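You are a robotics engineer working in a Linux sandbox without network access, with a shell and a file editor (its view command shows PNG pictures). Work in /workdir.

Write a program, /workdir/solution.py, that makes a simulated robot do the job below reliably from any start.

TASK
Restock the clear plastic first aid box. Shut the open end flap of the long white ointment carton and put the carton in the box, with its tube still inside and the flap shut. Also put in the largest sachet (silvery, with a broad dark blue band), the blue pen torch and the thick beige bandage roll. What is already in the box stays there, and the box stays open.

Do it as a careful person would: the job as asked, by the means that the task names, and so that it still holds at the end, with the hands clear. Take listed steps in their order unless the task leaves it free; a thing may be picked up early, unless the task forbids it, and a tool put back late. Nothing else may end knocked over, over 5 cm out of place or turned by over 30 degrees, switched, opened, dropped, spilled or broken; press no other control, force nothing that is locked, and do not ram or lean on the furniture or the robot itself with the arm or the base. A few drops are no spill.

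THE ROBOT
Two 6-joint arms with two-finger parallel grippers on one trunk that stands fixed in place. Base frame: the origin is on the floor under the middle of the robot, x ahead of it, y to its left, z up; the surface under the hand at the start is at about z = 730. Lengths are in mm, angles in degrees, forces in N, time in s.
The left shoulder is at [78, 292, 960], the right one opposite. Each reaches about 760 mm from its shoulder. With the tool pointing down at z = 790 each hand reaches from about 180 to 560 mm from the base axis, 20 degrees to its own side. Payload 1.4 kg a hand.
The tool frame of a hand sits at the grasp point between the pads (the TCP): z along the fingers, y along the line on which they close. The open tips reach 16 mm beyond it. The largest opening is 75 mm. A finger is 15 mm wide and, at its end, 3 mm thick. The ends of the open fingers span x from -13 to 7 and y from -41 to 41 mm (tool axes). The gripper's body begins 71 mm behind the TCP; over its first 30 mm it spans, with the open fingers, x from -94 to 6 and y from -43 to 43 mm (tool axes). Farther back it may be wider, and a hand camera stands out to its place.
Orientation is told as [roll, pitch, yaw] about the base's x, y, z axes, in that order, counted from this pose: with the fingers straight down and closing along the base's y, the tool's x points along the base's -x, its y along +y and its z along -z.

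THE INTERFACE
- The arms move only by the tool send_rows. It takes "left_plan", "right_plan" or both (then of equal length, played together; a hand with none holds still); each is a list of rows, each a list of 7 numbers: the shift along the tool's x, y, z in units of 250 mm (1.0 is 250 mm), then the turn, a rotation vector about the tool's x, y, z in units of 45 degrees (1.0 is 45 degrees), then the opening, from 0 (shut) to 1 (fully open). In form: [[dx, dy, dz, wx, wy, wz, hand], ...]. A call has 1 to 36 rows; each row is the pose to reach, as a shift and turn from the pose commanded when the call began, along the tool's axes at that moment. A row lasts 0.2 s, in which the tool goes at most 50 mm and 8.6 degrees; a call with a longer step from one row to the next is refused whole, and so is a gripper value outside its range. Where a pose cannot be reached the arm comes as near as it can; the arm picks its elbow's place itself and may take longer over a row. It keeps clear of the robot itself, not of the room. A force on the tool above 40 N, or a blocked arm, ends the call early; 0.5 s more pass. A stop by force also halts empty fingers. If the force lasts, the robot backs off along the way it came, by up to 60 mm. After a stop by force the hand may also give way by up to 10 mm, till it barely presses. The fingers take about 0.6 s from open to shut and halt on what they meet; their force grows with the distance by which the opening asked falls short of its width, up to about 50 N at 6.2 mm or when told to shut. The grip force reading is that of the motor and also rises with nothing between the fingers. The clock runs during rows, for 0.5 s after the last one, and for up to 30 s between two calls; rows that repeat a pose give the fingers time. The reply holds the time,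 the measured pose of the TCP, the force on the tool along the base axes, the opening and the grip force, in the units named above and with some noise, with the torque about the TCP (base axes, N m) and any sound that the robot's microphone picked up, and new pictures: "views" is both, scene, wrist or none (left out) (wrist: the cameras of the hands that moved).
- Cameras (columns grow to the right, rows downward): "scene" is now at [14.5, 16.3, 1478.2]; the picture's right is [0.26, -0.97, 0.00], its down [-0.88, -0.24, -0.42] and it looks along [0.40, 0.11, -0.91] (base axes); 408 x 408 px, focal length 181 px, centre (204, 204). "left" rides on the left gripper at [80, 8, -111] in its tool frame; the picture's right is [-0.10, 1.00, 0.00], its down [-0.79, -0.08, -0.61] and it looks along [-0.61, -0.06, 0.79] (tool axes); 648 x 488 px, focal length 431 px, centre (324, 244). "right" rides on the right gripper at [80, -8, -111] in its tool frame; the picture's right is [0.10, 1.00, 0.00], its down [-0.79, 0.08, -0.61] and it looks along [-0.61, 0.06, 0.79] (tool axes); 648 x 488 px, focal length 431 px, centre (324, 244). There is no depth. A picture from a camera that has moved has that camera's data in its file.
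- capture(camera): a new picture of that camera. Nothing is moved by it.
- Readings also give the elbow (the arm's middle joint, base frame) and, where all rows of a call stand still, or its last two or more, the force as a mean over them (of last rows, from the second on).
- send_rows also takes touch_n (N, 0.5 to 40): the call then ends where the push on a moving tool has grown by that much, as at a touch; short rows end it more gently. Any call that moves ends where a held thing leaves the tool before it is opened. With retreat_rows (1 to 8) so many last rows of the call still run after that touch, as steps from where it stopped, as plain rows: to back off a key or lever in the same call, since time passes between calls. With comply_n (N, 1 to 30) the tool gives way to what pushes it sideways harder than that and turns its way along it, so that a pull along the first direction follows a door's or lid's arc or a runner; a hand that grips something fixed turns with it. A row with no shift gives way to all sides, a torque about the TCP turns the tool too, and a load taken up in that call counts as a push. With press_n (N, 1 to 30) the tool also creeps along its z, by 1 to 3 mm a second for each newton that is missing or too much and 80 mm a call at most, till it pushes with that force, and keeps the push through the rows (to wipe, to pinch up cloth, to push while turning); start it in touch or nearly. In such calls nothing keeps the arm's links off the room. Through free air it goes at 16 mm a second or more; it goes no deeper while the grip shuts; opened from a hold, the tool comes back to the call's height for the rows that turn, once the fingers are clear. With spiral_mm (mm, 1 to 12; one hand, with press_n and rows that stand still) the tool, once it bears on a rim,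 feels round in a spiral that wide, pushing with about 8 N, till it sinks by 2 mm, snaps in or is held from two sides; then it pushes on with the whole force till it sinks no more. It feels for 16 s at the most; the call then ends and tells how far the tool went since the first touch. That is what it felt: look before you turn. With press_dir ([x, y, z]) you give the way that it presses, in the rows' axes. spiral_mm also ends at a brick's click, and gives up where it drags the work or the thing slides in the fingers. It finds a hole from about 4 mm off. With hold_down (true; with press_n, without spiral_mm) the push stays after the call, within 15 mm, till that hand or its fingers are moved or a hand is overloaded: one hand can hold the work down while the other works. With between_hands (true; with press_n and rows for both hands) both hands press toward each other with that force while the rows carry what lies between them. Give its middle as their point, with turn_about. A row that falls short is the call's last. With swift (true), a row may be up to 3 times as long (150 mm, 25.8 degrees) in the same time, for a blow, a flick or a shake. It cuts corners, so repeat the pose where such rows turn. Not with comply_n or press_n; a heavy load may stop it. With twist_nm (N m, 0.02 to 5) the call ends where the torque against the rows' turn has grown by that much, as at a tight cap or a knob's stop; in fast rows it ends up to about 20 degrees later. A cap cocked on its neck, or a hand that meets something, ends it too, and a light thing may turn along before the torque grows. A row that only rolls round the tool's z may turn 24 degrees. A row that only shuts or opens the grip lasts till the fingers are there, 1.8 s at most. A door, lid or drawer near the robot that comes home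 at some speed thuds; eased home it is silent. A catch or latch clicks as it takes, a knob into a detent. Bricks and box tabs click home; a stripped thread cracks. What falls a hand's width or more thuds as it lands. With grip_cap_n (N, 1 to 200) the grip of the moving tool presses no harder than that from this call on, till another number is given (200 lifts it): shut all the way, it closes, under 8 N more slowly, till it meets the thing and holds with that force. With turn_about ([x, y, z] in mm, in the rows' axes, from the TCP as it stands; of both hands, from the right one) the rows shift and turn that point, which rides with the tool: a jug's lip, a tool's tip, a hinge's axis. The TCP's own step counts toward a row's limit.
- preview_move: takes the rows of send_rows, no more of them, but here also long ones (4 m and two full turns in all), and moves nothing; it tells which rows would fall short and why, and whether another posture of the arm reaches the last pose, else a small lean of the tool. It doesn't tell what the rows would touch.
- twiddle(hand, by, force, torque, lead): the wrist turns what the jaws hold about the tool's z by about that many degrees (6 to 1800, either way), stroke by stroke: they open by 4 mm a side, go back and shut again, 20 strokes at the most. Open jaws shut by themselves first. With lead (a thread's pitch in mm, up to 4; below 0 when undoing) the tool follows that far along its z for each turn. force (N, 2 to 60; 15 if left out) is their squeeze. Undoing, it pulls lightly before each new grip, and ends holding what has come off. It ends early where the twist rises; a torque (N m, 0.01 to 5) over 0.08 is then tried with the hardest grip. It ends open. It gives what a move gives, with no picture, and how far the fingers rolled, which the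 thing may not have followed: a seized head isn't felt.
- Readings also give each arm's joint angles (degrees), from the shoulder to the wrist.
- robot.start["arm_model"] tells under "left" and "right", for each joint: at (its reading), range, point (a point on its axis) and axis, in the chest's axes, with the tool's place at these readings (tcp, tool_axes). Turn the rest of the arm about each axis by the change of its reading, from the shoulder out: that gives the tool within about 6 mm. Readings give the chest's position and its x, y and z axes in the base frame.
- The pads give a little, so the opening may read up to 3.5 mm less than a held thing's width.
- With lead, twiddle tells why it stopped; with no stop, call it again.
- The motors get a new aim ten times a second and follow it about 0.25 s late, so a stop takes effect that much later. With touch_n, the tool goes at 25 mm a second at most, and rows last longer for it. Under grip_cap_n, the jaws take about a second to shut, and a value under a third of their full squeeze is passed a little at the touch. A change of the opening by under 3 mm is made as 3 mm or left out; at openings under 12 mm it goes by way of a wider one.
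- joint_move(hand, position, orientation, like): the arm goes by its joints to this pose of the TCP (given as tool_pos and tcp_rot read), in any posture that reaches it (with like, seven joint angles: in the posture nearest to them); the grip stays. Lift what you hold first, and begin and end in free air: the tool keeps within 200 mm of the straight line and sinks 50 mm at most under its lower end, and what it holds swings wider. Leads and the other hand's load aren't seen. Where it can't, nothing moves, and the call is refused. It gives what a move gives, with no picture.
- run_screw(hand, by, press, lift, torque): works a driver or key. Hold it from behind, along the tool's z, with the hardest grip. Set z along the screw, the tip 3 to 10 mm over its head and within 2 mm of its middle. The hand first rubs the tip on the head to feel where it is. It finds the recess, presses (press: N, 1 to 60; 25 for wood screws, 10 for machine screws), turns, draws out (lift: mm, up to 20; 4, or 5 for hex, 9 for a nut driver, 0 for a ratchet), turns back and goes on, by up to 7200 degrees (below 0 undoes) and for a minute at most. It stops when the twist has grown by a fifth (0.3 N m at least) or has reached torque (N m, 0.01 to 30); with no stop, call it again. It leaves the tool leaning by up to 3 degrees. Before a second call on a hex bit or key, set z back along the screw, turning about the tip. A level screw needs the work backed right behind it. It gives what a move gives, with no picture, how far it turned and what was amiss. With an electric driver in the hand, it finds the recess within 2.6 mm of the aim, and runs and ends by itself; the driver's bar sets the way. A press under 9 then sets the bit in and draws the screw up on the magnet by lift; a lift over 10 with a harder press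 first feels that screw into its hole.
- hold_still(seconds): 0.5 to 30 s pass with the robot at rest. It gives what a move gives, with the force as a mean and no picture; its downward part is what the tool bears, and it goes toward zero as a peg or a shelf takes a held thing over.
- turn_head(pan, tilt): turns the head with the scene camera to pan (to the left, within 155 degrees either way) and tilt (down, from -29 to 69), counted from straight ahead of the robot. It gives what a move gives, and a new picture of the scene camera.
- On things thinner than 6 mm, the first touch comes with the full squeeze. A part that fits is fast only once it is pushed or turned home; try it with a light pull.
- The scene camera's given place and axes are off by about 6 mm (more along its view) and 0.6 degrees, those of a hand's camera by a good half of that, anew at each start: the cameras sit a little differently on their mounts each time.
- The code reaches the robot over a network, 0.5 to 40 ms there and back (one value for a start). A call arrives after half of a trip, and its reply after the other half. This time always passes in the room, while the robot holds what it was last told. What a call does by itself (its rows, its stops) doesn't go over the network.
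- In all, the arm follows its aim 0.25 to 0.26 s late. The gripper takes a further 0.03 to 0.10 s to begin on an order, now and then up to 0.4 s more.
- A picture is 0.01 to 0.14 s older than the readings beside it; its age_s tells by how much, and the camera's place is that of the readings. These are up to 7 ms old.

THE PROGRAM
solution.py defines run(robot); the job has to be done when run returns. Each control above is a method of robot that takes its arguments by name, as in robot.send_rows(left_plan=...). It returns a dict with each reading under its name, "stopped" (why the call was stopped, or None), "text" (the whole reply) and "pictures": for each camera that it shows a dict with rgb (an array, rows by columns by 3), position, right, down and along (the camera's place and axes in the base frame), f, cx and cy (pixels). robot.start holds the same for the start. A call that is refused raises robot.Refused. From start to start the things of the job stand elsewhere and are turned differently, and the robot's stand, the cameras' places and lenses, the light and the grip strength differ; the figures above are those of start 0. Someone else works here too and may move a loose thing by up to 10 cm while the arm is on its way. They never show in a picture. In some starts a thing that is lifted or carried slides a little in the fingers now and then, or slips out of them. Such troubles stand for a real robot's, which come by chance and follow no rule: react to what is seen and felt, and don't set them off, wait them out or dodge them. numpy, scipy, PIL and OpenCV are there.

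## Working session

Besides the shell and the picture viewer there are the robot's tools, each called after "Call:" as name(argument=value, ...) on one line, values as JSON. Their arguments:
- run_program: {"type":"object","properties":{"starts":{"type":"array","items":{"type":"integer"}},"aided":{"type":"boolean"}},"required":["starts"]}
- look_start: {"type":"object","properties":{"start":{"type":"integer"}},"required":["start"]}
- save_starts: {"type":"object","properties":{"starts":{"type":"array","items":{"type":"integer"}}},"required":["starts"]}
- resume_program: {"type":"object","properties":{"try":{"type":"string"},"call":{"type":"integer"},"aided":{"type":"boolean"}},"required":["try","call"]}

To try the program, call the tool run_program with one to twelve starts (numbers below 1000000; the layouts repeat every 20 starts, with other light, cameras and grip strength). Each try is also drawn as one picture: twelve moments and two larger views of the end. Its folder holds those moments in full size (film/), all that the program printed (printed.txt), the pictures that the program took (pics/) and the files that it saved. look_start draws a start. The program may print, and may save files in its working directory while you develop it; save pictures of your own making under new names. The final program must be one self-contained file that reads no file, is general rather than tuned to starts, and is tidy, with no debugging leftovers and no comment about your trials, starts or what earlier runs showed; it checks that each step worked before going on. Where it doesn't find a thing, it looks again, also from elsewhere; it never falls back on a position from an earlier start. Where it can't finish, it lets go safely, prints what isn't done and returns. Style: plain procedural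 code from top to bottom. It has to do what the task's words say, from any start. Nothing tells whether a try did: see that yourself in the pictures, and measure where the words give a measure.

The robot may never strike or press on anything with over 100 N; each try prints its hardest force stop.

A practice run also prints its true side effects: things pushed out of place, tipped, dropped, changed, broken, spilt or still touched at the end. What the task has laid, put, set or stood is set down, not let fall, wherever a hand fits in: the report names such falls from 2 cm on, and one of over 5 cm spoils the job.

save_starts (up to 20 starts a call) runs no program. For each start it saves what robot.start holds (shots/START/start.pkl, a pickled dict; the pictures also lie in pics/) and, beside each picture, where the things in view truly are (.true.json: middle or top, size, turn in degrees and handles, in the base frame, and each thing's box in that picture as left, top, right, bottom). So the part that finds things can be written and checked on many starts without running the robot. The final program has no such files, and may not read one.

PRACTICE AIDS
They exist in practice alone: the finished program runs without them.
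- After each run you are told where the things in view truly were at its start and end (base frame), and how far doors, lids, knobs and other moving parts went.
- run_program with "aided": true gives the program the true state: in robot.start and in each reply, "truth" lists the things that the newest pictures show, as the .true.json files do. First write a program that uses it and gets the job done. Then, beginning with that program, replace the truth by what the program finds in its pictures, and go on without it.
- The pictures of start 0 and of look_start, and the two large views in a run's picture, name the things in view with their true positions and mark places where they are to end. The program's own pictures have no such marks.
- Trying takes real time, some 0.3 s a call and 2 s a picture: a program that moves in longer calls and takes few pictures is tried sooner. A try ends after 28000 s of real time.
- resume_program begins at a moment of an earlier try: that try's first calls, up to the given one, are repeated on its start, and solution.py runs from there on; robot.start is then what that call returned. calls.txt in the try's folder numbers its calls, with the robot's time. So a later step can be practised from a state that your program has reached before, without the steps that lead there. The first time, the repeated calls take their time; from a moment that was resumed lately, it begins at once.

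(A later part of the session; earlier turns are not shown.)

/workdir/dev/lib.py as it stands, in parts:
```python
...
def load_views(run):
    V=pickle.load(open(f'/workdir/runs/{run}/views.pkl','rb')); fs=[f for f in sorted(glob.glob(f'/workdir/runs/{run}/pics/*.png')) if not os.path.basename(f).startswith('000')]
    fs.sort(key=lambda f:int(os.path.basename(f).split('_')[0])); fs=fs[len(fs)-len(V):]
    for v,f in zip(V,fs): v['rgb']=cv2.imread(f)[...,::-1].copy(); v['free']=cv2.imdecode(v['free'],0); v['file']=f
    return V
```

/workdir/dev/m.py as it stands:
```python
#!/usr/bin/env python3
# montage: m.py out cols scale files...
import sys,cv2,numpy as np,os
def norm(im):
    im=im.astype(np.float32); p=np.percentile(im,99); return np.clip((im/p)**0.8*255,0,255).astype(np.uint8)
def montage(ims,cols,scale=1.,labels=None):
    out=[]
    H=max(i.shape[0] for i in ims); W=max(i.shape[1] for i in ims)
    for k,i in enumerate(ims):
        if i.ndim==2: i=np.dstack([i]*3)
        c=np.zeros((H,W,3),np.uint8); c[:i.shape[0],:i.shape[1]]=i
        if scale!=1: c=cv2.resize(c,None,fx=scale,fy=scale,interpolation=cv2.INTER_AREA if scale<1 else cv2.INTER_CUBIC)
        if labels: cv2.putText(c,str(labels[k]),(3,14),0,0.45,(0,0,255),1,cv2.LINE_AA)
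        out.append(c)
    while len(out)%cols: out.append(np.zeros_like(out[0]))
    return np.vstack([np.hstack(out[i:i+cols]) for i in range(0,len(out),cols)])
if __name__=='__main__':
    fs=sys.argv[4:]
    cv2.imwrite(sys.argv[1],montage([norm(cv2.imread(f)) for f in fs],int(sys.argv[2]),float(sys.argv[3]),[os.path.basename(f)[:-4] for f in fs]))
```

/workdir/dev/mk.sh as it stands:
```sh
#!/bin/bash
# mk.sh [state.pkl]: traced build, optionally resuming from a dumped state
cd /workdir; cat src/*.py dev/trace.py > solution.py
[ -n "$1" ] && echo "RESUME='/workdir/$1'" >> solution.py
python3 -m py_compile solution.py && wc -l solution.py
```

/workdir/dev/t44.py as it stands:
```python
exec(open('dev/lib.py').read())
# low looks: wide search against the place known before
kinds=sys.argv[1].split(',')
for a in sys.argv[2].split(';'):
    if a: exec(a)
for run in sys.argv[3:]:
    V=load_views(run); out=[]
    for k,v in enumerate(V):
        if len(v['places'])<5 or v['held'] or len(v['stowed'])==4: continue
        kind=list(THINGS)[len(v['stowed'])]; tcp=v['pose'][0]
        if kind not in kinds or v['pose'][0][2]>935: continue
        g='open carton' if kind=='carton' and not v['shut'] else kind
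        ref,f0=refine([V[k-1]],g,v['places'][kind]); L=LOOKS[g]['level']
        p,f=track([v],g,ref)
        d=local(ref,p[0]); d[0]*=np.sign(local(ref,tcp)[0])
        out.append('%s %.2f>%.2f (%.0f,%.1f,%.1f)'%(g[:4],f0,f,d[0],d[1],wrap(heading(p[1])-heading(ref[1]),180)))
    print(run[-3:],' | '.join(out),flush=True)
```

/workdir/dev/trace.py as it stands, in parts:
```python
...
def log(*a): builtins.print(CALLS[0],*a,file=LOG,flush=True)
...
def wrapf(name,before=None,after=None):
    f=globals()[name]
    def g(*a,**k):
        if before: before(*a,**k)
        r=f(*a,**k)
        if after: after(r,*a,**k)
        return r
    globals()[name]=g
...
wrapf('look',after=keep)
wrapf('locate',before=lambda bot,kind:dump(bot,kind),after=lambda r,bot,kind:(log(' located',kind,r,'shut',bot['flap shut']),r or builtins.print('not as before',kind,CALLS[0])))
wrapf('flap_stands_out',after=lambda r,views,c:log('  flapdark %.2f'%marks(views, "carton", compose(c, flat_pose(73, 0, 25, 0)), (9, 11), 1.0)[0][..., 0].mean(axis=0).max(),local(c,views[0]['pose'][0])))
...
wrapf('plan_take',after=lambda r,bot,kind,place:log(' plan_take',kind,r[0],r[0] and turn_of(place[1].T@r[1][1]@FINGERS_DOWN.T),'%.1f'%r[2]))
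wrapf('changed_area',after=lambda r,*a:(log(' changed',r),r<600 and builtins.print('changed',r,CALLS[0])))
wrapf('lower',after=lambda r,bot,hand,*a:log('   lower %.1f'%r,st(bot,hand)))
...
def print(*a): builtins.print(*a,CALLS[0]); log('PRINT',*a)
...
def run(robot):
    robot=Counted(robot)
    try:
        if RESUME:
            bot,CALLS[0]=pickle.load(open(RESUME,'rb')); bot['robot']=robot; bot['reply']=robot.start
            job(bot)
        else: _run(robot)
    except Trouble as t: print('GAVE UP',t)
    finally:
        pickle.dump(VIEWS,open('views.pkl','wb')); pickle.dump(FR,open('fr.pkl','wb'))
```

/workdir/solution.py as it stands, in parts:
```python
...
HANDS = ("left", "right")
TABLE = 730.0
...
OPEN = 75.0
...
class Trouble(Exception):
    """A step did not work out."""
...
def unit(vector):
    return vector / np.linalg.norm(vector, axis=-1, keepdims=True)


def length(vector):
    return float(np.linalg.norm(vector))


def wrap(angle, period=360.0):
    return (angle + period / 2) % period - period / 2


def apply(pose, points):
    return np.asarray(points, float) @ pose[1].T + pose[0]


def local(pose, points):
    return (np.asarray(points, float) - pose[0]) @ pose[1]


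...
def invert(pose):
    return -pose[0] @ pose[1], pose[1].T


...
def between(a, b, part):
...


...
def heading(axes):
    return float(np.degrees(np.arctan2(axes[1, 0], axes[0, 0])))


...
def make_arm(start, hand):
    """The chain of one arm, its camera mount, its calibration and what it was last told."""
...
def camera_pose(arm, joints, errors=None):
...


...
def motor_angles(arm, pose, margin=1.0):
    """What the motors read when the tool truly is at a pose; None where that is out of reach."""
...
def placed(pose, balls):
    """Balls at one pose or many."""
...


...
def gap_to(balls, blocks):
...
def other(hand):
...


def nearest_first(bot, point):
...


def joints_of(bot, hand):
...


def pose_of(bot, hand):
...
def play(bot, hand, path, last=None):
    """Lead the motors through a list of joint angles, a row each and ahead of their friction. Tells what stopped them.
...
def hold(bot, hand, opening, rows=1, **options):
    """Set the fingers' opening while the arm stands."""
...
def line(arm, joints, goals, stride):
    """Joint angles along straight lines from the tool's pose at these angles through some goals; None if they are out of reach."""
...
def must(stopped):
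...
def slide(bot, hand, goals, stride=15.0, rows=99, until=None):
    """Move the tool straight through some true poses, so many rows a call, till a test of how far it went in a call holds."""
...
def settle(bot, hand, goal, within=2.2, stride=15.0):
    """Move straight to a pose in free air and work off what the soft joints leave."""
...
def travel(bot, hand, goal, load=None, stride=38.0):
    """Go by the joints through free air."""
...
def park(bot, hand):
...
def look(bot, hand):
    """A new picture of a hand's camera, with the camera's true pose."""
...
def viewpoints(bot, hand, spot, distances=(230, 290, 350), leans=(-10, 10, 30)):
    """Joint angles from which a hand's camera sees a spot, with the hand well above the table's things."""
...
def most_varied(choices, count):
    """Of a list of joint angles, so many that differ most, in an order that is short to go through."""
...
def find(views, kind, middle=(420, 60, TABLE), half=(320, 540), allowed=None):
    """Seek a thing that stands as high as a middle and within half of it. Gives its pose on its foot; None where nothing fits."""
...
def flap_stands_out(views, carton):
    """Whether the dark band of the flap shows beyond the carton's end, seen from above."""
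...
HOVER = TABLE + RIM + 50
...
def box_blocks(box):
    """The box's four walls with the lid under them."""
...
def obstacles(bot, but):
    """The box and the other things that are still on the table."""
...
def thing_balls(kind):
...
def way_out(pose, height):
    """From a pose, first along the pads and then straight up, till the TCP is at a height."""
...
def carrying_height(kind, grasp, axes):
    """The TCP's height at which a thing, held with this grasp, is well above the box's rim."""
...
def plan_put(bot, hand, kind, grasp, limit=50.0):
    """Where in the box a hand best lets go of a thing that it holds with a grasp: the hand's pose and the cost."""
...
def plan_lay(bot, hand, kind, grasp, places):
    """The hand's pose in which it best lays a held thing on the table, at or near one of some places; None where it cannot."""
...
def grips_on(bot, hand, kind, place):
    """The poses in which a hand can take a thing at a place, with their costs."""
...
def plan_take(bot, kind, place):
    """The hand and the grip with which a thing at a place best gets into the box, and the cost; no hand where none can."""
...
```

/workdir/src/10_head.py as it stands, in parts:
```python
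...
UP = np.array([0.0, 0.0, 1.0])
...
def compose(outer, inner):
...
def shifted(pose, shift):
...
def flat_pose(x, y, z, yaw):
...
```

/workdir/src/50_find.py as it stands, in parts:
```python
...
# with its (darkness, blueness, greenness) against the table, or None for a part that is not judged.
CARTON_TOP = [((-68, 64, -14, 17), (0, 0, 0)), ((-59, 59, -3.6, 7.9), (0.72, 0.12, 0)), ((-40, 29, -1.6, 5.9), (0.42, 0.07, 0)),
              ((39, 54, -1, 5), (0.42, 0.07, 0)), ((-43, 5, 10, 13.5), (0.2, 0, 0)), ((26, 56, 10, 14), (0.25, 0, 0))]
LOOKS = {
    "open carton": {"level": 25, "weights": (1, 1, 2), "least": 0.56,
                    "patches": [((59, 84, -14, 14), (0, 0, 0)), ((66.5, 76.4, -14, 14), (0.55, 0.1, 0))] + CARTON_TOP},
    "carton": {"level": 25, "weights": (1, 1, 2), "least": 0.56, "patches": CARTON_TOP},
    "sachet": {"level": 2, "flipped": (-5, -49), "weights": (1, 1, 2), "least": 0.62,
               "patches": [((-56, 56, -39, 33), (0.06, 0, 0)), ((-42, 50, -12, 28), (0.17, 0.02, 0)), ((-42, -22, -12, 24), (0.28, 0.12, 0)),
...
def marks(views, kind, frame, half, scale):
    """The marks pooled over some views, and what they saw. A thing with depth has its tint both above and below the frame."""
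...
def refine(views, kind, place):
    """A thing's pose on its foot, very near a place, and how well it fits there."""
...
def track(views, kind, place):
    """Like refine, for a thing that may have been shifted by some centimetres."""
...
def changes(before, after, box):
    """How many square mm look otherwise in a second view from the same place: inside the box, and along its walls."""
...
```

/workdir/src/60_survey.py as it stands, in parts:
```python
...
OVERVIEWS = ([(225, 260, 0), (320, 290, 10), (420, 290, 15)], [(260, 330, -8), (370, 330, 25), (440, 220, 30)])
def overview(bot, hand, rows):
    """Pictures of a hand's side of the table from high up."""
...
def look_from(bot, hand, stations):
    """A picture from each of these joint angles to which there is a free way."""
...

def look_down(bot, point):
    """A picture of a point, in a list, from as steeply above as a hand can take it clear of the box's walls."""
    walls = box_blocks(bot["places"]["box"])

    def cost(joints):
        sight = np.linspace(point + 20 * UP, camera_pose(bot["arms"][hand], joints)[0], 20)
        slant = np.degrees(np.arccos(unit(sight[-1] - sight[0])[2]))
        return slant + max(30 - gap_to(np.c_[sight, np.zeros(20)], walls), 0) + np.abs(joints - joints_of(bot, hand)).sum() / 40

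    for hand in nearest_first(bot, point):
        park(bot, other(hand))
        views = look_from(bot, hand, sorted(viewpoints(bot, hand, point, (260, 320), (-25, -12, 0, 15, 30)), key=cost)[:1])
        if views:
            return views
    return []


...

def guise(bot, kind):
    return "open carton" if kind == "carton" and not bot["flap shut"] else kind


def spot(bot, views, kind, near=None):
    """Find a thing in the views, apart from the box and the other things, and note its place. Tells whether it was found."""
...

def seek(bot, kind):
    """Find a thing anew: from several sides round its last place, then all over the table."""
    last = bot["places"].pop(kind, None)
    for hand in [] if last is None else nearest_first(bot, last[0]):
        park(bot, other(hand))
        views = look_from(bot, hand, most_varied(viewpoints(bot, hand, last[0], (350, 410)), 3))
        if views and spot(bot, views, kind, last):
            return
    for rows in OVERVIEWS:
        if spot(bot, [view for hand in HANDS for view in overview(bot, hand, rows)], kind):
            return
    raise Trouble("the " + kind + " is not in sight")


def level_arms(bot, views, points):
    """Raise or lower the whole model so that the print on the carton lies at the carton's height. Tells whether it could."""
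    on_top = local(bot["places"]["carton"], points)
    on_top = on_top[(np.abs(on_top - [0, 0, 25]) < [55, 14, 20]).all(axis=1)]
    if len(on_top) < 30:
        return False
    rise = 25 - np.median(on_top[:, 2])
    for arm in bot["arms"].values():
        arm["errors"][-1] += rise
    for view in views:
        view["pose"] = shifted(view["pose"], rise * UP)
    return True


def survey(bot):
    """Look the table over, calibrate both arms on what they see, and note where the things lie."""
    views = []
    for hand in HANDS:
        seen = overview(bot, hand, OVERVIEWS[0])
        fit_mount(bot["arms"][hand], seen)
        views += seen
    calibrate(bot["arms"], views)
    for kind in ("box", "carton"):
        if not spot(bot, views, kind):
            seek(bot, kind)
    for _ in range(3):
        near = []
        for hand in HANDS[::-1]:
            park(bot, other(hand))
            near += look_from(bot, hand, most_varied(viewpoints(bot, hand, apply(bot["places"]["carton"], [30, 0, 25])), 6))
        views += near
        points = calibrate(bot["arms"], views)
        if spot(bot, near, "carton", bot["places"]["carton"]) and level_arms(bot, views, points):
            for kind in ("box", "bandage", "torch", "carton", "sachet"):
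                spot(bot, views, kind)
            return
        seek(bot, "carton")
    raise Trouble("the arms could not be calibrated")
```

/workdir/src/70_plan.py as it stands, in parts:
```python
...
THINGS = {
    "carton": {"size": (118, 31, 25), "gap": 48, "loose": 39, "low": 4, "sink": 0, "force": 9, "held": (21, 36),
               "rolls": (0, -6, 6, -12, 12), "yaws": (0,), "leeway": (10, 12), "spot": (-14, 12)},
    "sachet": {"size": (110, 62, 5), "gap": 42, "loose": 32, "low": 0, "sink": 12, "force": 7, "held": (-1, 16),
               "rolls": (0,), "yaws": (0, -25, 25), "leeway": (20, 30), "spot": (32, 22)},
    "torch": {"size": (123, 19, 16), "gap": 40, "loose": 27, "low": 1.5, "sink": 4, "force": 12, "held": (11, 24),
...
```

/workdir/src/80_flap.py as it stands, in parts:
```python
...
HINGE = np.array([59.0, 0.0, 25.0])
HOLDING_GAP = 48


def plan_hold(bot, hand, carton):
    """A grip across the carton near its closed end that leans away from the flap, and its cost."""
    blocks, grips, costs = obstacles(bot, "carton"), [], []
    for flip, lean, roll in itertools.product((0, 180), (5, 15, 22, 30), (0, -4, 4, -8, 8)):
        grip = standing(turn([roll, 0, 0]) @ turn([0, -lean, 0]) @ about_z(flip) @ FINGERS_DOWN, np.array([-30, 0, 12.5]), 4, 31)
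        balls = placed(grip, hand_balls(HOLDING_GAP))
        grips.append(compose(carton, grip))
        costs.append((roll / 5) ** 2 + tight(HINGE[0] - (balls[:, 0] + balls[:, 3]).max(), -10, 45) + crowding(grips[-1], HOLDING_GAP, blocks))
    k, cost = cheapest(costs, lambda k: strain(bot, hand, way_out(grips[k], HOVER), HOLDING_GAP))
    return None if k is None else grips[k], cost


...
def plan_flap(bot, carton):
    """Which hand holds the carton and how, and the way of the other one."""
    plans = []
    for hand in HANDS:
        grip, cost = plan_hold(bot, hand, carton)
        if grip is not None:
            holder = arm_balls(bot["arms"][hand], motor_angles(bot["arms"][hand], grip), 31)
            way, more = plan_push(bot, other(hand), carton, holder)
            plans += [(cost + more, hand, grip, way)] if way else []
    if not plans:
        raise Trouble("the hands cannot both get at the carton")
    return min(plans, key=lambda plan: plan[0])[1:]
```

```bash
cd /workdir && cat > dev/t47.py <<'E'
exec(open('dev/lib.py').read())
np.set_printoptions(precision=2)
acc={}
for run in sys.argv[1:]:
    V=load_views(run)
    for k,v in enumerate(V):
        if len(v['places'])<5 or v['held'] or len(v['stowed'])>1 or v['pose'][0][2]>935: continue
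        kind=list(THINGS)[len(v['stowed'])]; g='open carton' if kind=='carton' and not v['shut'] else kind
        u=V[k-1]; ref=refine([u],g,v['places'][kind])[0]
        m,seen=marks([u],g,shifted(ref,LOOKS[g]['level']*UP),(90,45),2.0); m=m/LOOKS[g]['weights']
        x,y=np.meshgrid(np.arange(m.shape[1])/2-90,45-np.arange(m.shape[0])/2); lab=-np.ones(m.shape[:2],int)
        for i,((x0,x1,y0,y1),val) in enumerate(LOOKS[g]['patches']): lab[(x>=x0)&(x<=x1)&(y>=y0)&(y<=y1)]=i
        acc.setdefault(g,[]).append([m[(lab==i)&seen].mean(0) for i in range(len(LOOKS[g]['patches']))])
for g,a in acc.items():
    a=np.array(a); print(g)
    for i,p in enumerate(LOOKS[g]['patches']): print('  ',p,np.nanmean(a[:,i],0),np.nanstd(a[:,i],0))
E
python3 dev/t47.py $(cd runs; ls -d 020_* 019_*) 2>/dev/null
```

```text
open carton
   ((59, 84, -14, 14), (0, 0, 0)) [ 0.06  0.03 -0.02] [0.02 0.01 0.  ]
   ((66.5, 76.4, -14, 14), (0.55, 0.1, 0)) [ 0.58  0.16 -0.02] [0.03 0.02 0.01]
   ((-68, 64, -14, 17), (0, 0, 0)) [ 0.1   0.02 -0.01] [0.01 0.01 0.  ]
   ((-59, 59, -3.6, 7.9), (0.72, 0.12, 0)) [ 0.58  0.16 -0.03] [0.02 0.03 0.  ]
   ((-40, 29, -1.6, 5.9), (0.42, 0.07, 0)) [ 0.43  0.04 -0.03] [0.02 0.01 0.  ]
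   ((39, 54, -1, 5), (0.42, 0.07, 0)) [ 0.49  0.07 -0.03] [0.03 0.02 0.  ]
   ((-43, 5, 10, 13.5), (0.2, 0, 0)) [ 0.2   0.04 -0.02] [0.03 0.01 0.  ]
   ((26, 56, 10, 14), (0.25, 0, 0)) [ 0.19  0.04 -0.02] [0.02 0.01 0.  ]
carton
   ((-68, 64, -14, 17), (0, 0, 0)) [ 0.11  0.02 -0.01] [0.02 0.01 0.  ]
   ((-59, 59, -3.6, 7.9), (0.72, 0.12, 0)) [ 0.57  0.14 -0.03] [0.03 0.02 0.01]
   ((-40, 29, -1.6, 5.9), (0.42, 0.07, 0)) [ 0.42  0.04 -0.03] [0.03 0.01 0.  ]
   ((39, 54, -1, 5), (0.42, 0.07, 0)) [ 0.5   0.07 -0.03] [0.03 0.02 0.  ]
   ((-43, 5, 10, 13.5), (0.2, 0, 0)) [ 0.21  0.04 -0.02] [0.04 0.01 0.  ]
   ((26, 56, 10, 14), (0.25, 0, 0)) [ 0.18  0.04 -0.02] [0.03 0.01 0.  ]
sachet
   ((-56, 56, -39, 33), (0.06, 0, 0)) [ 0.08  0.02 -0.01] [0.01 0.01 0.  ]
   ((-42, 50, -12, 28), (0.17, 0.02, 0)) [ 0.08  0.02 -0.01] [0.01 0.01 0.  ]
   ((-42, -22, -12, 24), (0.28, 0.12, 0)) [ 0.1   0.05 -0.01] [0.02 0.01 0.  ]
   ((-44.6, 39.5, -31.6, -17.4), (0.62, 0.45, 0.02)) [0.52 0.44 0.03] [0.02 0.05 0.01]
   ((-41, 36, -28, -21), (0.42, 0.27, 0.02)) [0.39 0.27 0.01] [0.02 0.03 0.01]
```

```bash
cd /workdir && python3 - <<'E'
p='src/50_find.py'; s=open(p).read()
s=s.replace('(0.72, 0.12, 0)), ((-40, 29, -1.6, 5.9), (0.42, 0.07, 0))','(0.7, 0.17, 0)), ((-40, 29, -1.6, 5.9), (0.42, 0.04, 0))').replace('(0.55, 0.1, 0)','(0.57, 0.16, 0)')
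s=s.replace('"weights": (1, 1, 2), "least": 0.56','"weights": (1, 1.5, 1.5), "least": 0.53')
open(p,'w').write(s)
E
cat > dev/t48.py <<'E'
exec(open('dev/lib.py').read())
# flip margins of the sachet in the views from above
out=[]
for run in sys.argv[1:]:
    V=load_views(run)
    for k,v in enumerate(V):
        if len(v['places'])<5 or v['held'] or len(v['stowed'])!=1 or v['pose'][0][2]>935: continue
        P=v['places']['sachet']; out.append('%.2f/%.2f'%(refine([V[k-1]],'sachet',P)[1],refine([V[k-1]],'sachet',compose(P,flat_pose(-5,-49,0,180)))[1]))
print(*out)
E
export OMP_NUM_THREADS=1 OPENBLAS_NUM_THREADS=1; R=$(cd runs; ls -d 020_* 019_*)
( python3 dev/t44.py carton "" $R > /tmp/o1 ) & python3 dev/t48.py $R; python3 dev/t46.py "KINDS=['open carton']" 020_start2{10,15,17} 019_start119; wait; cat /tmp/o1
```

```text
0.83/0.72 0.78/0.67 0.80/0.73 0.79/0.70 0.79/0.70 0.83/0.73 0.81/0.70 0.78/0.72 0.82/0.72 0.78/0.70 0.81/0.71 0.82/0.72 0.79/0.70 0.81/0.72 0.79/0.69 0.80/0.70 0.82/0.72
210 open 0.83/0.59 d 0 f 0.61 [-377  147]
215 open 0.75/0.56 d 1 f 0.62 [-337  185]
217 open 0.82/0.60 d 1 f 0.60 [-375  148]
119 open 0.80/0.57 d 1 f 0.64 [-365  181]
103 open 0.79>0.67 (-4,0.7,-0.5) | cart 0.74>0.78 (2,0.7,-0.5)
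106 open 0.70>0.63 (-1,0.7,0.5) | cart 0.75>0.70 (-1,0.7,-0.5)
107 open 0.76>0.65 (3,-1.3,-0.5) | cart 0.75>0.79 (-1,0.7,0.5)
112 open 0.70>0.59 (-2,-0.7,1.0) | cart 0.74>0.71 (1,1.3,0.5)
115 open 0.75>0.60 (-2,0.7,-0.5) | cart 0.76>0.77 (1,-0.0,-0.5)
119 open 0.75>0.68 (-2,-0.7,-0.5) | cart 0.78>0.75 (-1,-0.7,-0.5)
200 open 0.75>0.65 (1,-1.3,0.5) | cart 0.74>0.84 (0,0.7,0.5)
203 open 0.75>0.63 (-3,-1.3,0.5) | cart 0.73>0.78 (1,2.0,-0.5)
204 open 0.71>0.64 (4,0.7,0.5) | cart 0.71>0.80 (-3,1.3,0.5)
205 open 0.73>0.57 (-3,0.7,0.5) | cart 0.72>0.83 (1,1.3,0.5)
206 open 0.74>0.64 (-1,1.3,0.5) | cart 0.76>0.72 (-1,2.0,-0.5)
208 open 0.68>0.59 (-3,1.3,1.0) | cart 0.76>0.71 (-1,2.0,0.5)
210 open 0.68>0.64 (-5,-1.3,-0.5) | cart 0.66>0.80 (1,2.0,-0.5)
213 open 0.74>0.60 (-3,-2.0,0.5) | cart 0.68>0.80 (5,0.7,-0.5)
215 open 0.76>0.59 (-3,-1.3,0.5) | cart 0.76>0.78 (2,-0.7,-0.5)
217 open 0.69>0.63 (-5,-1.3,1.0) | cart 0.69>0.80 (1,2.7,-0.5)
```

```bash
cd /workdir && cat > src/90_job.py <<'E'
# ---------------------------------------------------------------- taking and setting down

def go_above(bot, hand, pose, load=None):
    joints = motor_angles(bot["arms"][hand], pose)
    if joints is None:
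        raise Trouble("a pose is out of reach")
    travel(bot, hand, joints, load, 38.0 if load is None else 26.0)


def rise(bot, hand, height=HOVER, stride=15.0):
    """Draw a hand straight out of where it is, as high as the arm allows up to a height."""
    pose, backed, hover = way_out(pose_of(bot, hand), height)
    if pose[0][2] < height - 15:
        ways = [[backed, between(backed, hover, part)] for part in (1, 0.7, 0.4, 0)] + [[between(pose, backed, 0.5)]]
        paths = (line(bot["arms"][hand], joints_of(bot, hand), goals, stride) for goals in ways)
        must(play(bot, hand, next(filter(None, paths), [])))


def lower(bot, hand, goals, sink=0.0):
    """Go down through some poses in small steps, and sink on by so much, unless the hand bears on something before.

    Tells how far above the last pose it has stopped.
    """
    def there(step):
        push = bot["reply"][hand + "_wrist_force"][2]
        return push > (4.8 if step[2] > -3.5 else 9.0) or pose_of(bot, hand)[0][2] < goals[-1][0][2] - sink + 2

    slide(bot, hand, goals + [shifted(goals[-1], -(sink + 12) * UP)], 3.0, 2, there)
    return pose_of(bot, hand)[0][2] - goals[-1][0][2]


def has_moved(place, known, way, angle):
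    return length(place[0] - known[0]) > way or abs(wrap(heading(place[1]) - heading(known[1]), 180)) > angle


def watch(bot, hand, kind):
    """Look from close by whether a thing still lies at its place. Gives the small shift across it that this look shows.

    The look is not trusted once the thing has twice been found at its old place after all.
    """
    known = bot["places"][kind]
    place, fit = track([look(bot, hand)], guise(bot, kind), known)
    if fit > LOOKS[kind]["least"] - 0.13 and not has_moved(place, known, 13, 9):
        return known[1] @ (local(known, place[0]) * [0, 1, 0])
    if bot["repeats"] < 2:
        raise Trouble("the " + kind + " is no longer where it was")
    return np.zeros(3)


def holds(bot, hand, kind):
    least, most = THINGS[kind]["held"]
    return least < bot["reply"][hand + "_width"] < most and bot["reply"][hand + "_finger_force"] > 1.2


def take(bot, hand, kind, grip):
    """Bring the open fingers down round a thing, watching it on the way, and shut them.

    The sachet is pinched up into a fold while they press on it.
    """
    thing, (_, backed, hover) = THINGS[kind], way_out(grip, HOVER)
    park(bot, other(hand))
    bot["arms"][hand]["opening"] = thing["gap"]
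    go_above(bot, hand, hover)
    settle(bot, hand, shifted(backed, 8 * UP), 4.0)
    shift = watch(bot, hand, kind)
    bot["places"][kind], backed, grip = (shifted(pose, shift) for pose in (bot["places"][kind], backed, grip))
    settle(bot, hand, backed)
    if thing["size"][2] < 22:
        lower(bot, hand, [between(backed, grip, 0.25)])
    watch(bot, hand, kind)
    if lower(bot, hand, [grip], thing["sink"]) > 11:
        raise Trouble("the fingers met something beside the " + kind)
    watch(bot, hand, kind)
    hold(bot, hand, 1.0 if kind == "sachet" else 0.0, grip_cap_n=thing["force"])
    hold(bot, hand, bot["arms"][hand]["opening"], rows=2)
    if not holds(bot, hand, kind):
        raise Trouble("the fingers missed the " + kind)


def pick_up(bot, hand, kind, grip):
    """Take a thing and lift it. Gives its pose in the hand."""
    take(bot, hand, kind, grip)
    grasp = compose(invert(pose_of(bot, hand)), bot["places"][kind])
    grasp = shifted(grasp, [0, -apply(grasp, [0, 0, THINGS[kind]["size"][2] / 2])[1], 0])
    bot["held"], bot["lifted"] = (hand, kind, grasp), True
    rise(bot, hand, carrying_height(kind, grasp, grip[1]), 10)
    return grasp


def release(bot, hand, kind):
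    hold(bot, hand, max(THINGS[kind]["loose"], bot["reply"][hand + "_width"] + 7), rows=3)
    bot["held"] = None
    rise(bot, hand)


def set_down(bot, pose, sink=0.0):
    """Carry the held thing to where the hand has a pose, lower it till it rests, and let go."""
    hand, kind, grasp = bot["held"]
    if pose is None:
        raise Trouble("there is no place for the " + kind + " as it is held")
    _, backed, hover = way_out(pose, carrying_height(kind, grasp, pose[1]))
    go_above(bot, hand, hover, placed(grasp, thing_balls(kind)))
    settle(bot, hand, between(hover, backed, 0.4), 3.0, 10)
    if not holds(bot, hand, kind):
        raise Trouble("the " + kind + " has slipped")
    if lower(bot, hand, [backed, pose], sink) > 42:
        raise Trouble("the " + kind + " met something on its way down")
    bot["places"][kind] = compose(pose_of(bot, hand), grasp)
    release(bot, hand, kind)


def clear_hands(bot):
    """Lay back what is still held, or note where it was lost; then open the fingers and lift both hands."""
    if bot["held"]:
        hand, kind, grasp = bot["held"]
        if holds(bot, hand, kind):
            rise(bot, hand, carrying_height(kind, grasp, pose_of(bot, hand)[1]))
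            set_down(bot, plan_lay(bot, hand, kind, grasp, [bot["places"][kind], bot["clearing"]]), 5)
        else:
            bot["places"][kind], bot["held"] = compose(pose_of(bot, hand), grasp), None
    for hand in HANDS:
        if bot["arms"][hand]["opening"] < 2:
            hold(bot, hand, bot["reply"][hand + "_width"] + 14, rows=3)
        rise(bot, hand)


# ---------------------------------------------------------------- the job

def fetch(bot, kind):
    """Move a thing that lies awkwardly to the clearing where the carton lay at first."""
    place = bot["places"][kind]
    options = [(cost, hand, grip) for hand in HANDS for grip, cost in zip(*grips_on(bot, hand, kind, place)) if cost < np.inf]
    for _, hand, grip in sorted(options, key=lambda option: option[0]):
        if plan_lay(bot, hand, kind, compose(invert(grip), place), [bot["clearing"]]):
            return set_down(bot, plan_lay(bot, hand, kind, pick_up(bot, hand, kind, grip), [bot["clearing"]]), 5)
    raise Trouble("no hand can get at the " + kind)


def fold_flap(bot, hand, way):
    """Lead the shut fingers along a way round the flap's hinge and push on till it clicks."""
    inward = bot["places"]["carton"][1] @ [-1, 0, 0]
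    hold(bot, hand, 0, grip_cap_n=8)
    go_above(bot, hand, way[0])
    settle(bot, hand, way[1], 1.5)
    slide(bot, hand, way[2:] + [shifted(way[-1], 20 * inward)], 3.0, 2, lambda _: "click" in bot["reply"]["text"])
    slide(bot, hand, [shifted(way[-1], 6 * UP - 18 * inward)])
    rise(bot, hand)


def shut_flap(bot):
    """One hand holds the carton on the table while the other folds its flap in."""
    known = bot["places"]["carton"]
    hand, grip, way = plan_flap(bot, known)
    if hand is None:
        return fetch(bot, "carton")
    take(bot, hand, "carton", grip)
    fold_flap(bot, other(hand), [shifted(pose, bot["places"]["carton"][0] - known[0]) for pose in way])
    release(bot, hand, "carton")


def stow(bot, kind):
    """Take a thing from the table and lay it in the box."""
    hand, grip, _ = plan_take(bot, kind, bot["places"][kind])
    if hand is None:
        return fetch(bot, kind)
    set_down(bot, plan_put(bot, hand, kind, pick_up(bot, hand, kind, grip))[0])


def over_box(bot, place, margin):
    return (np.abs(local(bot["places"]["box"], place[0])[:2]) < np.add([73, 112], margin)).all()


def has_arrived(bot, kind):
    """Look whether a thing that has left the hand lies in the box, and follow the box if that has shifted.

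    Of the torch it also notes where, since its key must not be touched.
    """
    before, bot["box view"] = bot["box view"], look_again(bot, bot["box view"])
    (inside, walls), bot["lifted"] = changes(before, bot["box view"], bot["places"]["box"]), False
    if walls > 750 and seek(bot, "box"):
        bot["box view"] = look_down(bot, bot["places"]["box"])
    if inside < 500 or not over_box(bot, bot["places"][kind], 0 if walls > 750 else 40):
        return False
    if kind == "torch":
        middle = np.r_[bot["places"][kind][0][:2], TABLE + 36]
        bot["places"][kind] = find([bot["box view"]], kind, middle, (70, 70)) or bot["places"][kind]
    return True


def locate(bot, kind):
    """Look where a thing lies on the table now, and of the carton whether its flap is shut. Tells whether it was found."""
    for _ in range(3):
        if kind in bot["places"] and not over_box(bot, bot["places"][kind], 0):
            view = look_down(bot, bot["places"][kind])
            if spot(bot, [view], kind, bot["places"][kind]):
                if kind == "carton":
                    bot["flap shut"] = not flap_stands_out([view], bot["places"][kind])
                return True
        if not seek(bot, kind):
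            break
    return False


def restock(bot, kind):
    """Work on a thing till it is in the box, looking anew before each step and after each mishap. Tells whether it got there."""
    last = None
    for _ in range(12):
        try:
            clear_hands(bot)
            if bot["lifted"] and has_arrived(bot, kind):
                return True
            known = bot["places"].get(kind)
            if not locate(bot, kind):
                return False
            step = guise(bot, kind)
            bot["repeats"] = bot["repeats"] + 1 if step == last and not has_moved(bot["places"][kind], known, 6, 4) else 0
            last = step
            if step == "open carton":
                shut_flap(bot)
            else:
                stow(bot, kind)
        except (Trouble, bot["robot"].Refused) as trouble:
            print("Looking again, since", trouble)
    return False


def withdraw(bot):
    """Leave both hands empty and clear of the table. What cannot be laid back is set down right where it is."""
    try:
        clear_hands(bot)
    except (Trouble, bot["robot"].Refused):
        if bot["held"]:
            hand, kind, grasp = bot["held"]
            pose = pose_of(bot, hand)
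            lower(bot, hand, [shifted(pose, (TABLE - compose(pose, grasp)[0][2]) * UP)])
            release(bot, hand, kind)
    for hand in HANDS:
        park(bot, hand)


def job(bot):
    for kind in THINGS:
        if kind not in bot["stowed"] and restock(bot, kind):
            bot["stowed"].append(kind)


def run(robot):
    bot = {"robot": robot, "reply": robot.start, "arms": {hand: make_arm(robot.start, hand) for hand in HANDS},
           "places": {}, "stowed": [], "flap shut": False, "held": None, "lifted": False, "repeats": 0}
    try:
        survey(bot)
        job(bot)
        withdraw(bot)
    except (Trouble, robot.Refused) as trouble:
        print("Stopped, since", trouble)
    if not bot["flap shut"]:
        print("Not done: the carton's flap is not shut.")
    for kind in THINGS:
        if kind not in bot["stowed"]:
            print("Not done: the " + kind + " was not seen to arrive in the box.")
E
python3 - <<'E'
p='/workdir/src/60_survey.py'; s=open(p).read()
old=s[s.index('def look_down('):s.index('def guise(')]
new='''def look_down(bot, place):
    """A picture of a place on the table, from as steeply above as a hand can take it clear of the box's walls."""
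    walls, point = box_blocks(bot["places"]["box"]), np.r_[place[0][:2], TABLE]

    def cost(joints):
        sight = np.linspace(point + 20 * UP, camera_pose(bot["arms"][hand], joints)[0], 20)
        slant = np.degrees(np.arccos(unit(sight[-1] - sight[0])[2]))
        return slant + max(30 - gap_to(np.c_[sight, np.zeros(20)], walls), 0) + np.abs(joints - joints_of(bot, hand)).sum() / 40

    for distances, hand in itertools.product(((260, 320), (380, 440)), nearest_first(bot, point)):
        park(bot, other(hand))
        for joints in sorted(viewpoints(bot, hand, point, distances, (-25, -12, 0, 15, 30)), key=cost):
            for view in look_from(bot, hand, [joints]):
                return view
    raise Trouble("no hand can look at a place")


def look_again(bot, view):
    """A new picture from where an earlier one was taken."""
    park(bot, other(view["hand"]))
    bot["arms"][view["hand"]]["opening"] = OPEN
    travel(bot, view["hand"], view["joints"])
    return look(bot, view["hand"])


'''
s=s.replace(old,new)
old=s[s.index('def seek('):s.index('def level_arms(')]
new='''def seek(bot, kind):
    """Find a thing anew: from several sides round its last place, then all over the table. Tells whether it was found."""
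    last = bot["places"].get(kind)
    for hand in [] if last is None else nearest_first(bot, last[0]):
        park(bot, other(hand))
        views = look_from(bot, hand, most_varied(viewpoints(bot, hand, np.r_[last[0][:2], TABLE], (350, 410)), 3))
        if views and spot(bot, views, kind, last):
            return True
    return any(spot(bot, [view for hand in HANDS for view in overview(bot, hand, rows)], kind) for rows in OVERVIEWS)


'''
s=s.replace(old,new)
s=s.replace('''        if not spot(bot, views, kind):
            seek(bot, kind)
    for _ in range(3):
''','''        if not spot(bot, views, kind) and not seek(bot, kind):
            raise Trouble("the " + kind + " is not in sight")
    for _ in range(3):
''')
s=s.replace('''                spot(bot, views, kind)
            return
''','''                spot(bot, views, kind)
            bot["clearing"], bot["box view"] = bot["places"]["carton"], look_down(bot, bot["places"]["box"])
            return
''')
open(p,'w').write(s)
p='/workdir/src/80_flap.py'; s=open(p).read()
s=s.replace('HOLDING_GAP = 48\n','').replace('''    blocks, grips, costs = obstacles(bot, "carton"), [], []
    for flip, lean''','''    opening, blocks, grips, costs = THINGS["carton"]["gap"], obstacles(bot, "carton"), [], []
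    for flip, lean''').replace('HOLDING_GAP','opening')
s=s.replace('''    if not plans:
        raise Trouble("the hands cannot both get at the carton")
    return min(plans, key=lambda plan: plan[0])[1:]
''','''    return min(plans, key=lambda plan: plan[0])[1:] if plans else (None, None, None)
''').replace('"""Which hand holds the carton and how, and the way of the other one."""','"""Which hand holds the carton and how, and the way of the other one; no hand where they cannot both get at it."""')
open(p,'w').write(s)
p='/workdir/dev/trace.py'; s=open(p).read()
import re
s=s.replace("wrapf('changed_area',after=lambda r,*a:(log(' changed',r),r<600 and builtins.print('changed',r,CALLS[0])))","wrapf('changes',after=lambda r,*a:(log(' changed',*map(int,r)),r[0]<800 and builtins.print('changed',r,CALLS[0])))")
s=re.sub(r"wrapf\('reach_for'.*\n","wrapf('track',after=lambda r,views,kind,place:log('  TRACK',kind,'fit %.2f'%r[1],'d',local(place,r[0][0])[:2],'%.1f'%wrap(heading(r[0][1])-heading(place[1]))))\n",s)
s=s.replace("after=lambda r,bot,kind:(log(' located',kind,r,'shut',bot['flap shut']),r or builtins.print('not as before',kind,CALLS[0]))","after=lambda r,bot,kind:log(' located',kind,r,'shut',bot['flap shut'])")
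s=s.replace("            job(bot)\n","            job(bot); withdraw(bot); print('stowed',bot['stowed'])\n")
open(p,'w').write(s)
E
dev/mk.sh; python3 -m pyflakes solution.py 2>/dev/null | head
```

```text
1424 solution.py
```

```bash
cd /workdir && ls && wc -l src/*.py solution.py && cat dev/mk.sh dev/build.sh && cat src/90_job.py
```

```text
__pycache__
dev
pics
runs
shots
solution.py
src
start0
    91 src/10_head.py
   158 src/20_arm.py
   176 src/30_move.py
   157 src/40_calib.py
   139 src/50_find.py
   124 src/60_survey.py
   198 src/70_plan.py
    58 src/80_flap.py
   260 src/90_job.py
  1424 solution.py
  2785 total
#!/bin/bash
# mk.sh [state.pkl]: traced build, optionally resuming from a dumped state
cd /workdir; cat src/*.py dev/trace.py > solution.py
[ -n "$1" ] && echo "RESUME='/workdir/$1'" >> solution.py
python3 -m py_compile solution.py && wc -l solution.py
#!/bin/bash
# build.sh [extra]: concatenate the sources (and a dev file) into solution.py
cd /workdir; cat src/*.py "$@" > solution.py; python3 -m py_compile solution.py && wc -l solution.py
# ---------------------------------------------------------------- taking and setting down

def go_above(bot, hand, pose, load=None):
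    joints = motor_angles(bot["arms"][hand], pose)
    if joints is None:
        raise Trouble("a pose is out of reach")
    travel(bot, hand, joints, load, 38.0 if load is None else 26.0)


def rise(bot, hand, height=HOVER, stride=15.0):
    """Draw a hand straight out of where it is, as high as the arm allows up to a height."""
    pose, backed, hover = way_out(pose_of(bot, hand), height)
    if pose[0][2] < height - 15:
        ways = [[backed, between(backed, hover, part)] for part in (1, 0.7, 0.4, 0)] + [[between(pose, backed, 0.5)]]
        paths = (line(bot["arms"][hand], joints_of(bot, hand), goals, stride) for goals in ways)
        must(play(bot, hand, next(filter(None, paths), [])))


def lower(bot, hand, goals, sink=0.0):
    """Go down through some poses in small steps, and sink on by so much, unless the hand bears on something before.

    Tells how far above the last pose it has stopped.
    """
    def there(step):
        push = bot["reply"][hand + "_wrist_force"][2]
        return push > (4.8 if step[2] > -3.5 else 9.0) or pose_of(bot, hand)[0][2] < goals[-1][0][2] - sink + 2

    slide(bot, hand, goals + [shifted(goals[-1], -(sink + 12) * UP)], 3.0, 2, there)
    return pose_of(bot, hand)[0][2] - goals[-1][0][2]


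def has_moved(place, known, way, angle):
    return length(place[0] - known[0]) > way or abs(wrap(heading(place[1]) - heading(known[1]), 180)) > angle


def watch(bot, hand, kind):
    """Look from close by whether a thing still lies at its place. Gives the small shift across it that this look shows.

    The look is not trusted once the thing has twice been found at its old place after all.
    """
    known = bot["places"][kind]
    place, fit = track([look(bot, hand)], guise(bot, kind), known)
    if fit > LOOKS[kind]["least"] - 0.13 and not has_moved(place, known, 13, 9):
        return known[1] @ (local(known, place[0]) * [0, 1, 0])
    if bot["repeats"] < 2:
        raise Trouble("the " + kind + " is no longer where it was")
    return np.zeros(3)


def holds(bot, hand, kind):
    least, most = THINGS[kind]["held"]
    return least < bot["reply"][hand + "_width"] < most and bot["reply"][hand + "_finger_force"] > 1.2


def take(bot, hand, kind, grip):
    """Bring the open fingers down round a thing, watching it on the way, and shut them.

    The sachet is pinched up into a fold while they press on it.
    """
    thing, (_, backed, hover) = THINGS[kind], way_out(grip, HOVER)
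    park(bot, other(hand))
    bot["arms"][hand]["opening"] = thing["gap"]
    go_above(bot, hand, hover)
    settle(bot, hand, shifted(backed, 8 * UP), 4.0)
    shift = watch(bot, hand, kind)
    bot["places"][kind], backed, grip = (shifted(pose, shift) for pose in (bot["places"][kind], backed, grip))
    settle(bot, hand, backed)
    if thing["size"][2] < 22:
        lower(bot, hand, [between(backed, grip, 0.25)])
    watch(bot, hand, kind)
    if lower(bot, hand, [grip], thing["sink"]) > 11:
        raise Trouble("the fingers met something beside the " + kind)
    watch(bot, hand, kind)
    hold(bot, hand, 1.0 if kind == "sachet" else 0.0, grip_cap_n=thing["force"])
    hold(bot, hand, bot["arms"][hand]["opening"], rows=2)
    if not holds(bot, hand, kind):
        raise Trouble("the fingers missed the " + kind)


def pick_up(bot, hand, kind, grip):
    """Take a thing and lift it. Gives its pose in the hand."""
    take(bot, hand, kind, grip)
    grasp = compose(invert(pose_of(bot, hand)), bot["places"][kind])
    grasp = shifted(grasp, [0, -apply(grasp, [0, 0, THINGS[kind]["size"][2] / 2])[1], 0])
    bot["held"], bot["lifted"] = (hand, kind, grasp), True
    rise(bot, hand, carrying_height(kind, grasp, grip[1]), 10)
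    return grasp


def release(bot, hand, kind):
    hold(bot, hand, max(THINGS[kind]["loose"], bot["reply"][hand + "_width"] + 7), rows=3)
    bot["held"] = None
    rise(bot, hand)


def set_down(bot, pose, sink=0.0):
    """Carry the held thing to where the hand has a pose, lower it till it rests, and let go."""
    hand, kind, grasp = bot["held"]
    if pose is None:
        raise Trouble("there is no place for the " + kind + " as it is held")
    _, backed, hover = way_out(pose, carrying_height(kind, grasp, pose[1]))
    go_above(bot, hand, hover, placed(grasp, thing_balls(kind)))
    settle(bot, hand, between(hover, backed, 0.4), 3.0, 10)
    if not holds(bot, hand, kind):
        raise Trouble("the " + kind + " has slipped")
    if lower(bot, hand, [backed, pose], sink) > 42:
        raise Trouble("the " + kind + " met something on its way down")
    bot["places"][kind] = compose(pose_of(bot, hand), grasp)
    release(bot, hand, kind)


def clear_hands(bot):
    """Lay back what is still held, or note where it was lost; then open the fingers and lift both hands."""
    if bot["held"]:
        hand, kind, grasp = bot["held"]
        if holds(bot, hand, kind):
            rise(bot, hand, carrying_height(kind, grasp, pose_of(bot, hand)[1]))
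            set_down(bot, plan_lay(bot, hand, kind, grasp, [bot["places"][kind], bot["clearing"]]), 5)
        else:
            bot["places"][kind], bot["held"] = compose(pose_of(bot, hand), grasp), None
    for hand in HANDS:
        if bot["arms"][hand]["opening"] < 2:
            hold(bot, hand, bot["reply"][hand + "_width"] + 14, rows=3)
        rise(bot, hand)


# ---------------------------------------------------------------- the job

def fetch(bot, kind):
    """Move a thing that lies awkwardly to the clearing where the carton lay at first."""
    place = bot["places"][kind]
    options = [(cost, hand, grip) for hand in HANDS for grip, cost in zip(*grips_on(bot, hand, kind, place)) if cost < np.inf]
    for _, hand, grip in sorted(options, key=lambda option: option[0]):
        if plan_lay(bot, hand, kind, compose(invert(grip), place), [bot["clearing"]]):
            return set_down(bot, plan_lay(bot, hand, kind, pick_up(bot, hand, kind, grip), [bot["clearing"]]), 5)
    raise Trouble("no hand can get at the " + kind)


def fold_flap(bot, hand, way):
    """Lead the shut fingers along a way round the flap's hinge and push on till it clicks."""
    inward = bot["places"]["carton"][1] @ [-1, 0, 0]
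    hold(bot, hand, 0, grip_cap_n=8)
    go_above(bot, hand, way[0])
    settle(bot, hand, way[1], 1.5)
    slide(bot, hand, way[2:] + [shifted(way[-1], 20 * inward)], 3.0, 2, lambda _: "click" in bot["reply"]["text"])
    slide(bot, hand, [shifted(way[-1], 6 * UP - 18 * inward)])
    rise(bot, hand)


def shut_flap(bot):
    """One hand holds the carton on the table while the other folds its flap in."""
    known = bot["places"]["carton"]
    hand, grip, way = plan_flap(bot, known)
    if hand is None:
        return fetch(bot, "carton")
    take(bot, hand, "carton", grip)
    fold_flap(bot, other(hand), [shifted(pose, bot["places"]["carton"][0] - known[0]) for pose in way])
    release(bot, hand, "carton")


def stow(bot, kind):
    """Take a thing from the table and lay it in the box."""
    hand, grip, _ = plan_take(bot, kind, bot["places"][kind])
    if hand is None:
        return fetch(bot, kind)
    set_down(bot, plan_put(bot, hand, kind, pick_up(bot, hand, kind, grip))[0])


def over_box(bot, place, margin):
    return (np.abs(local(bot["places"]["box"], place[0])[:2]) < np.add([73, 112], margin)).all()


def has_arrived(bot, kind):
    """Look whether a thing that has left the hand lies in the box, and follow the box if that has shifted.

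    Of the torch it also notes where, since its key must not be touched.
    """
    before, bot["box view"] = bot["box view"], look_again(bot, bot["box view"])
    (inside, walls), bot["lifted"] = changes(before, bot["box view"], bot["places"]["box"]), False
    if walls > 750 and seek(bot, "box"):
        bot["box view"] = look_down(bot, bot["places"]["box"])
    if inside < 500 or not over_box(bot, bot["places"][kind], 0 if walls > 750 else 40):
        return False
    if kind == "torch":
        middle = np.r_[bot["places"][kind][0][:2], TABLE + 36]
        bot["places"][kind] = find([bot["box view"]], kind, middle, (70, 70)) or bot["places"][kind]
    return True


def locate(bot, kind):
    """Look where a thing lies on the table now, and of the carton whether its flap is shut. Tells whether it was found."""
    for _ in range(3):
        if kind in bot["places"] and not over_box(bot, bot["places"][kind], 0):
            view = look_down(bot, bot["places"][kind])
            if spot(bot, [view], kind, bot["places"][kind]):
                if kind == "carton":
                    bot["flap shut"] = not flap_stands_out([view], bot["places"][kind])
                return True
        if not seek(bot, kind):
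            break
    return False


def restock(bot, kind):
    """Work on a thing till it is in the box, looking anew before each step and after each mishap. Tells whether it got there."""
    last = None
    for _ in range(12):
        try:
            clear_hands(bot)
            if bot["lifted"] and has_arrived(bot, kind):
                return True
            known = bot["places"].get(kind)
            if not locate(bot, kind):
                return False
            step = guise(bot, kind)
            bot["repeats"] = bot["repeats"] + 1 if step == last and not has_moved(bot["places"][kind], known, 6, 4) else 0
            last = step
            if step == "open carton":
                shut_flap(bot)
            else:
                stow(bot, kind)
        except (Trouble, bot["robot"].Refused) as trouble:
            print("Looking again, since", trouble)
    return False


def withdraw(bot):
    """Leave both hands empty and clear of the table. What cannot be laid back is set down right where it is."""
    try:
        clear_hands(bot)
    except (Trouble, bot["robot"].Refused):
        if bot["held"]:
            hand, kind, grasp = bot["held"]
            pose = pose_of(bot, hand)
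            lower(bot, hand, [shifted(pose, (TABLE - compose(pose, grasp)[0][2]) * UP)])
            release(bot, hand, kind)
    for hand in HANDS:
        park(bot, hand)


def job(bot):
    for kind in THINGS:
        if kind not in bot["stowed"] and restock(bot, kind):
            bot["stowed"].append(kind)


def run(robot):
    bot = {"robot": robot, "reply": robot.start, "arms": {hand: make_arm(robot.start, hand) for hand in HANDS},
           "places": {}, "stowed": [], "flap shut": False, "held": None, "lifted": False, "repeats": 0}
    try:
        survey(bot)
        job(bot)
        withdraw(bot)
    except (Trouble, robot.Refused) as trouble:
        print("Stopped, since", trouble)
    if not bot["flap shut"]:
        print("Not done: the carton's flap is not shut.")
    for kind in THINGS:
        if kind not in bot["stowed"]:
            print("Not done: the " + kind + " was not seen to arrive in the box.")
```

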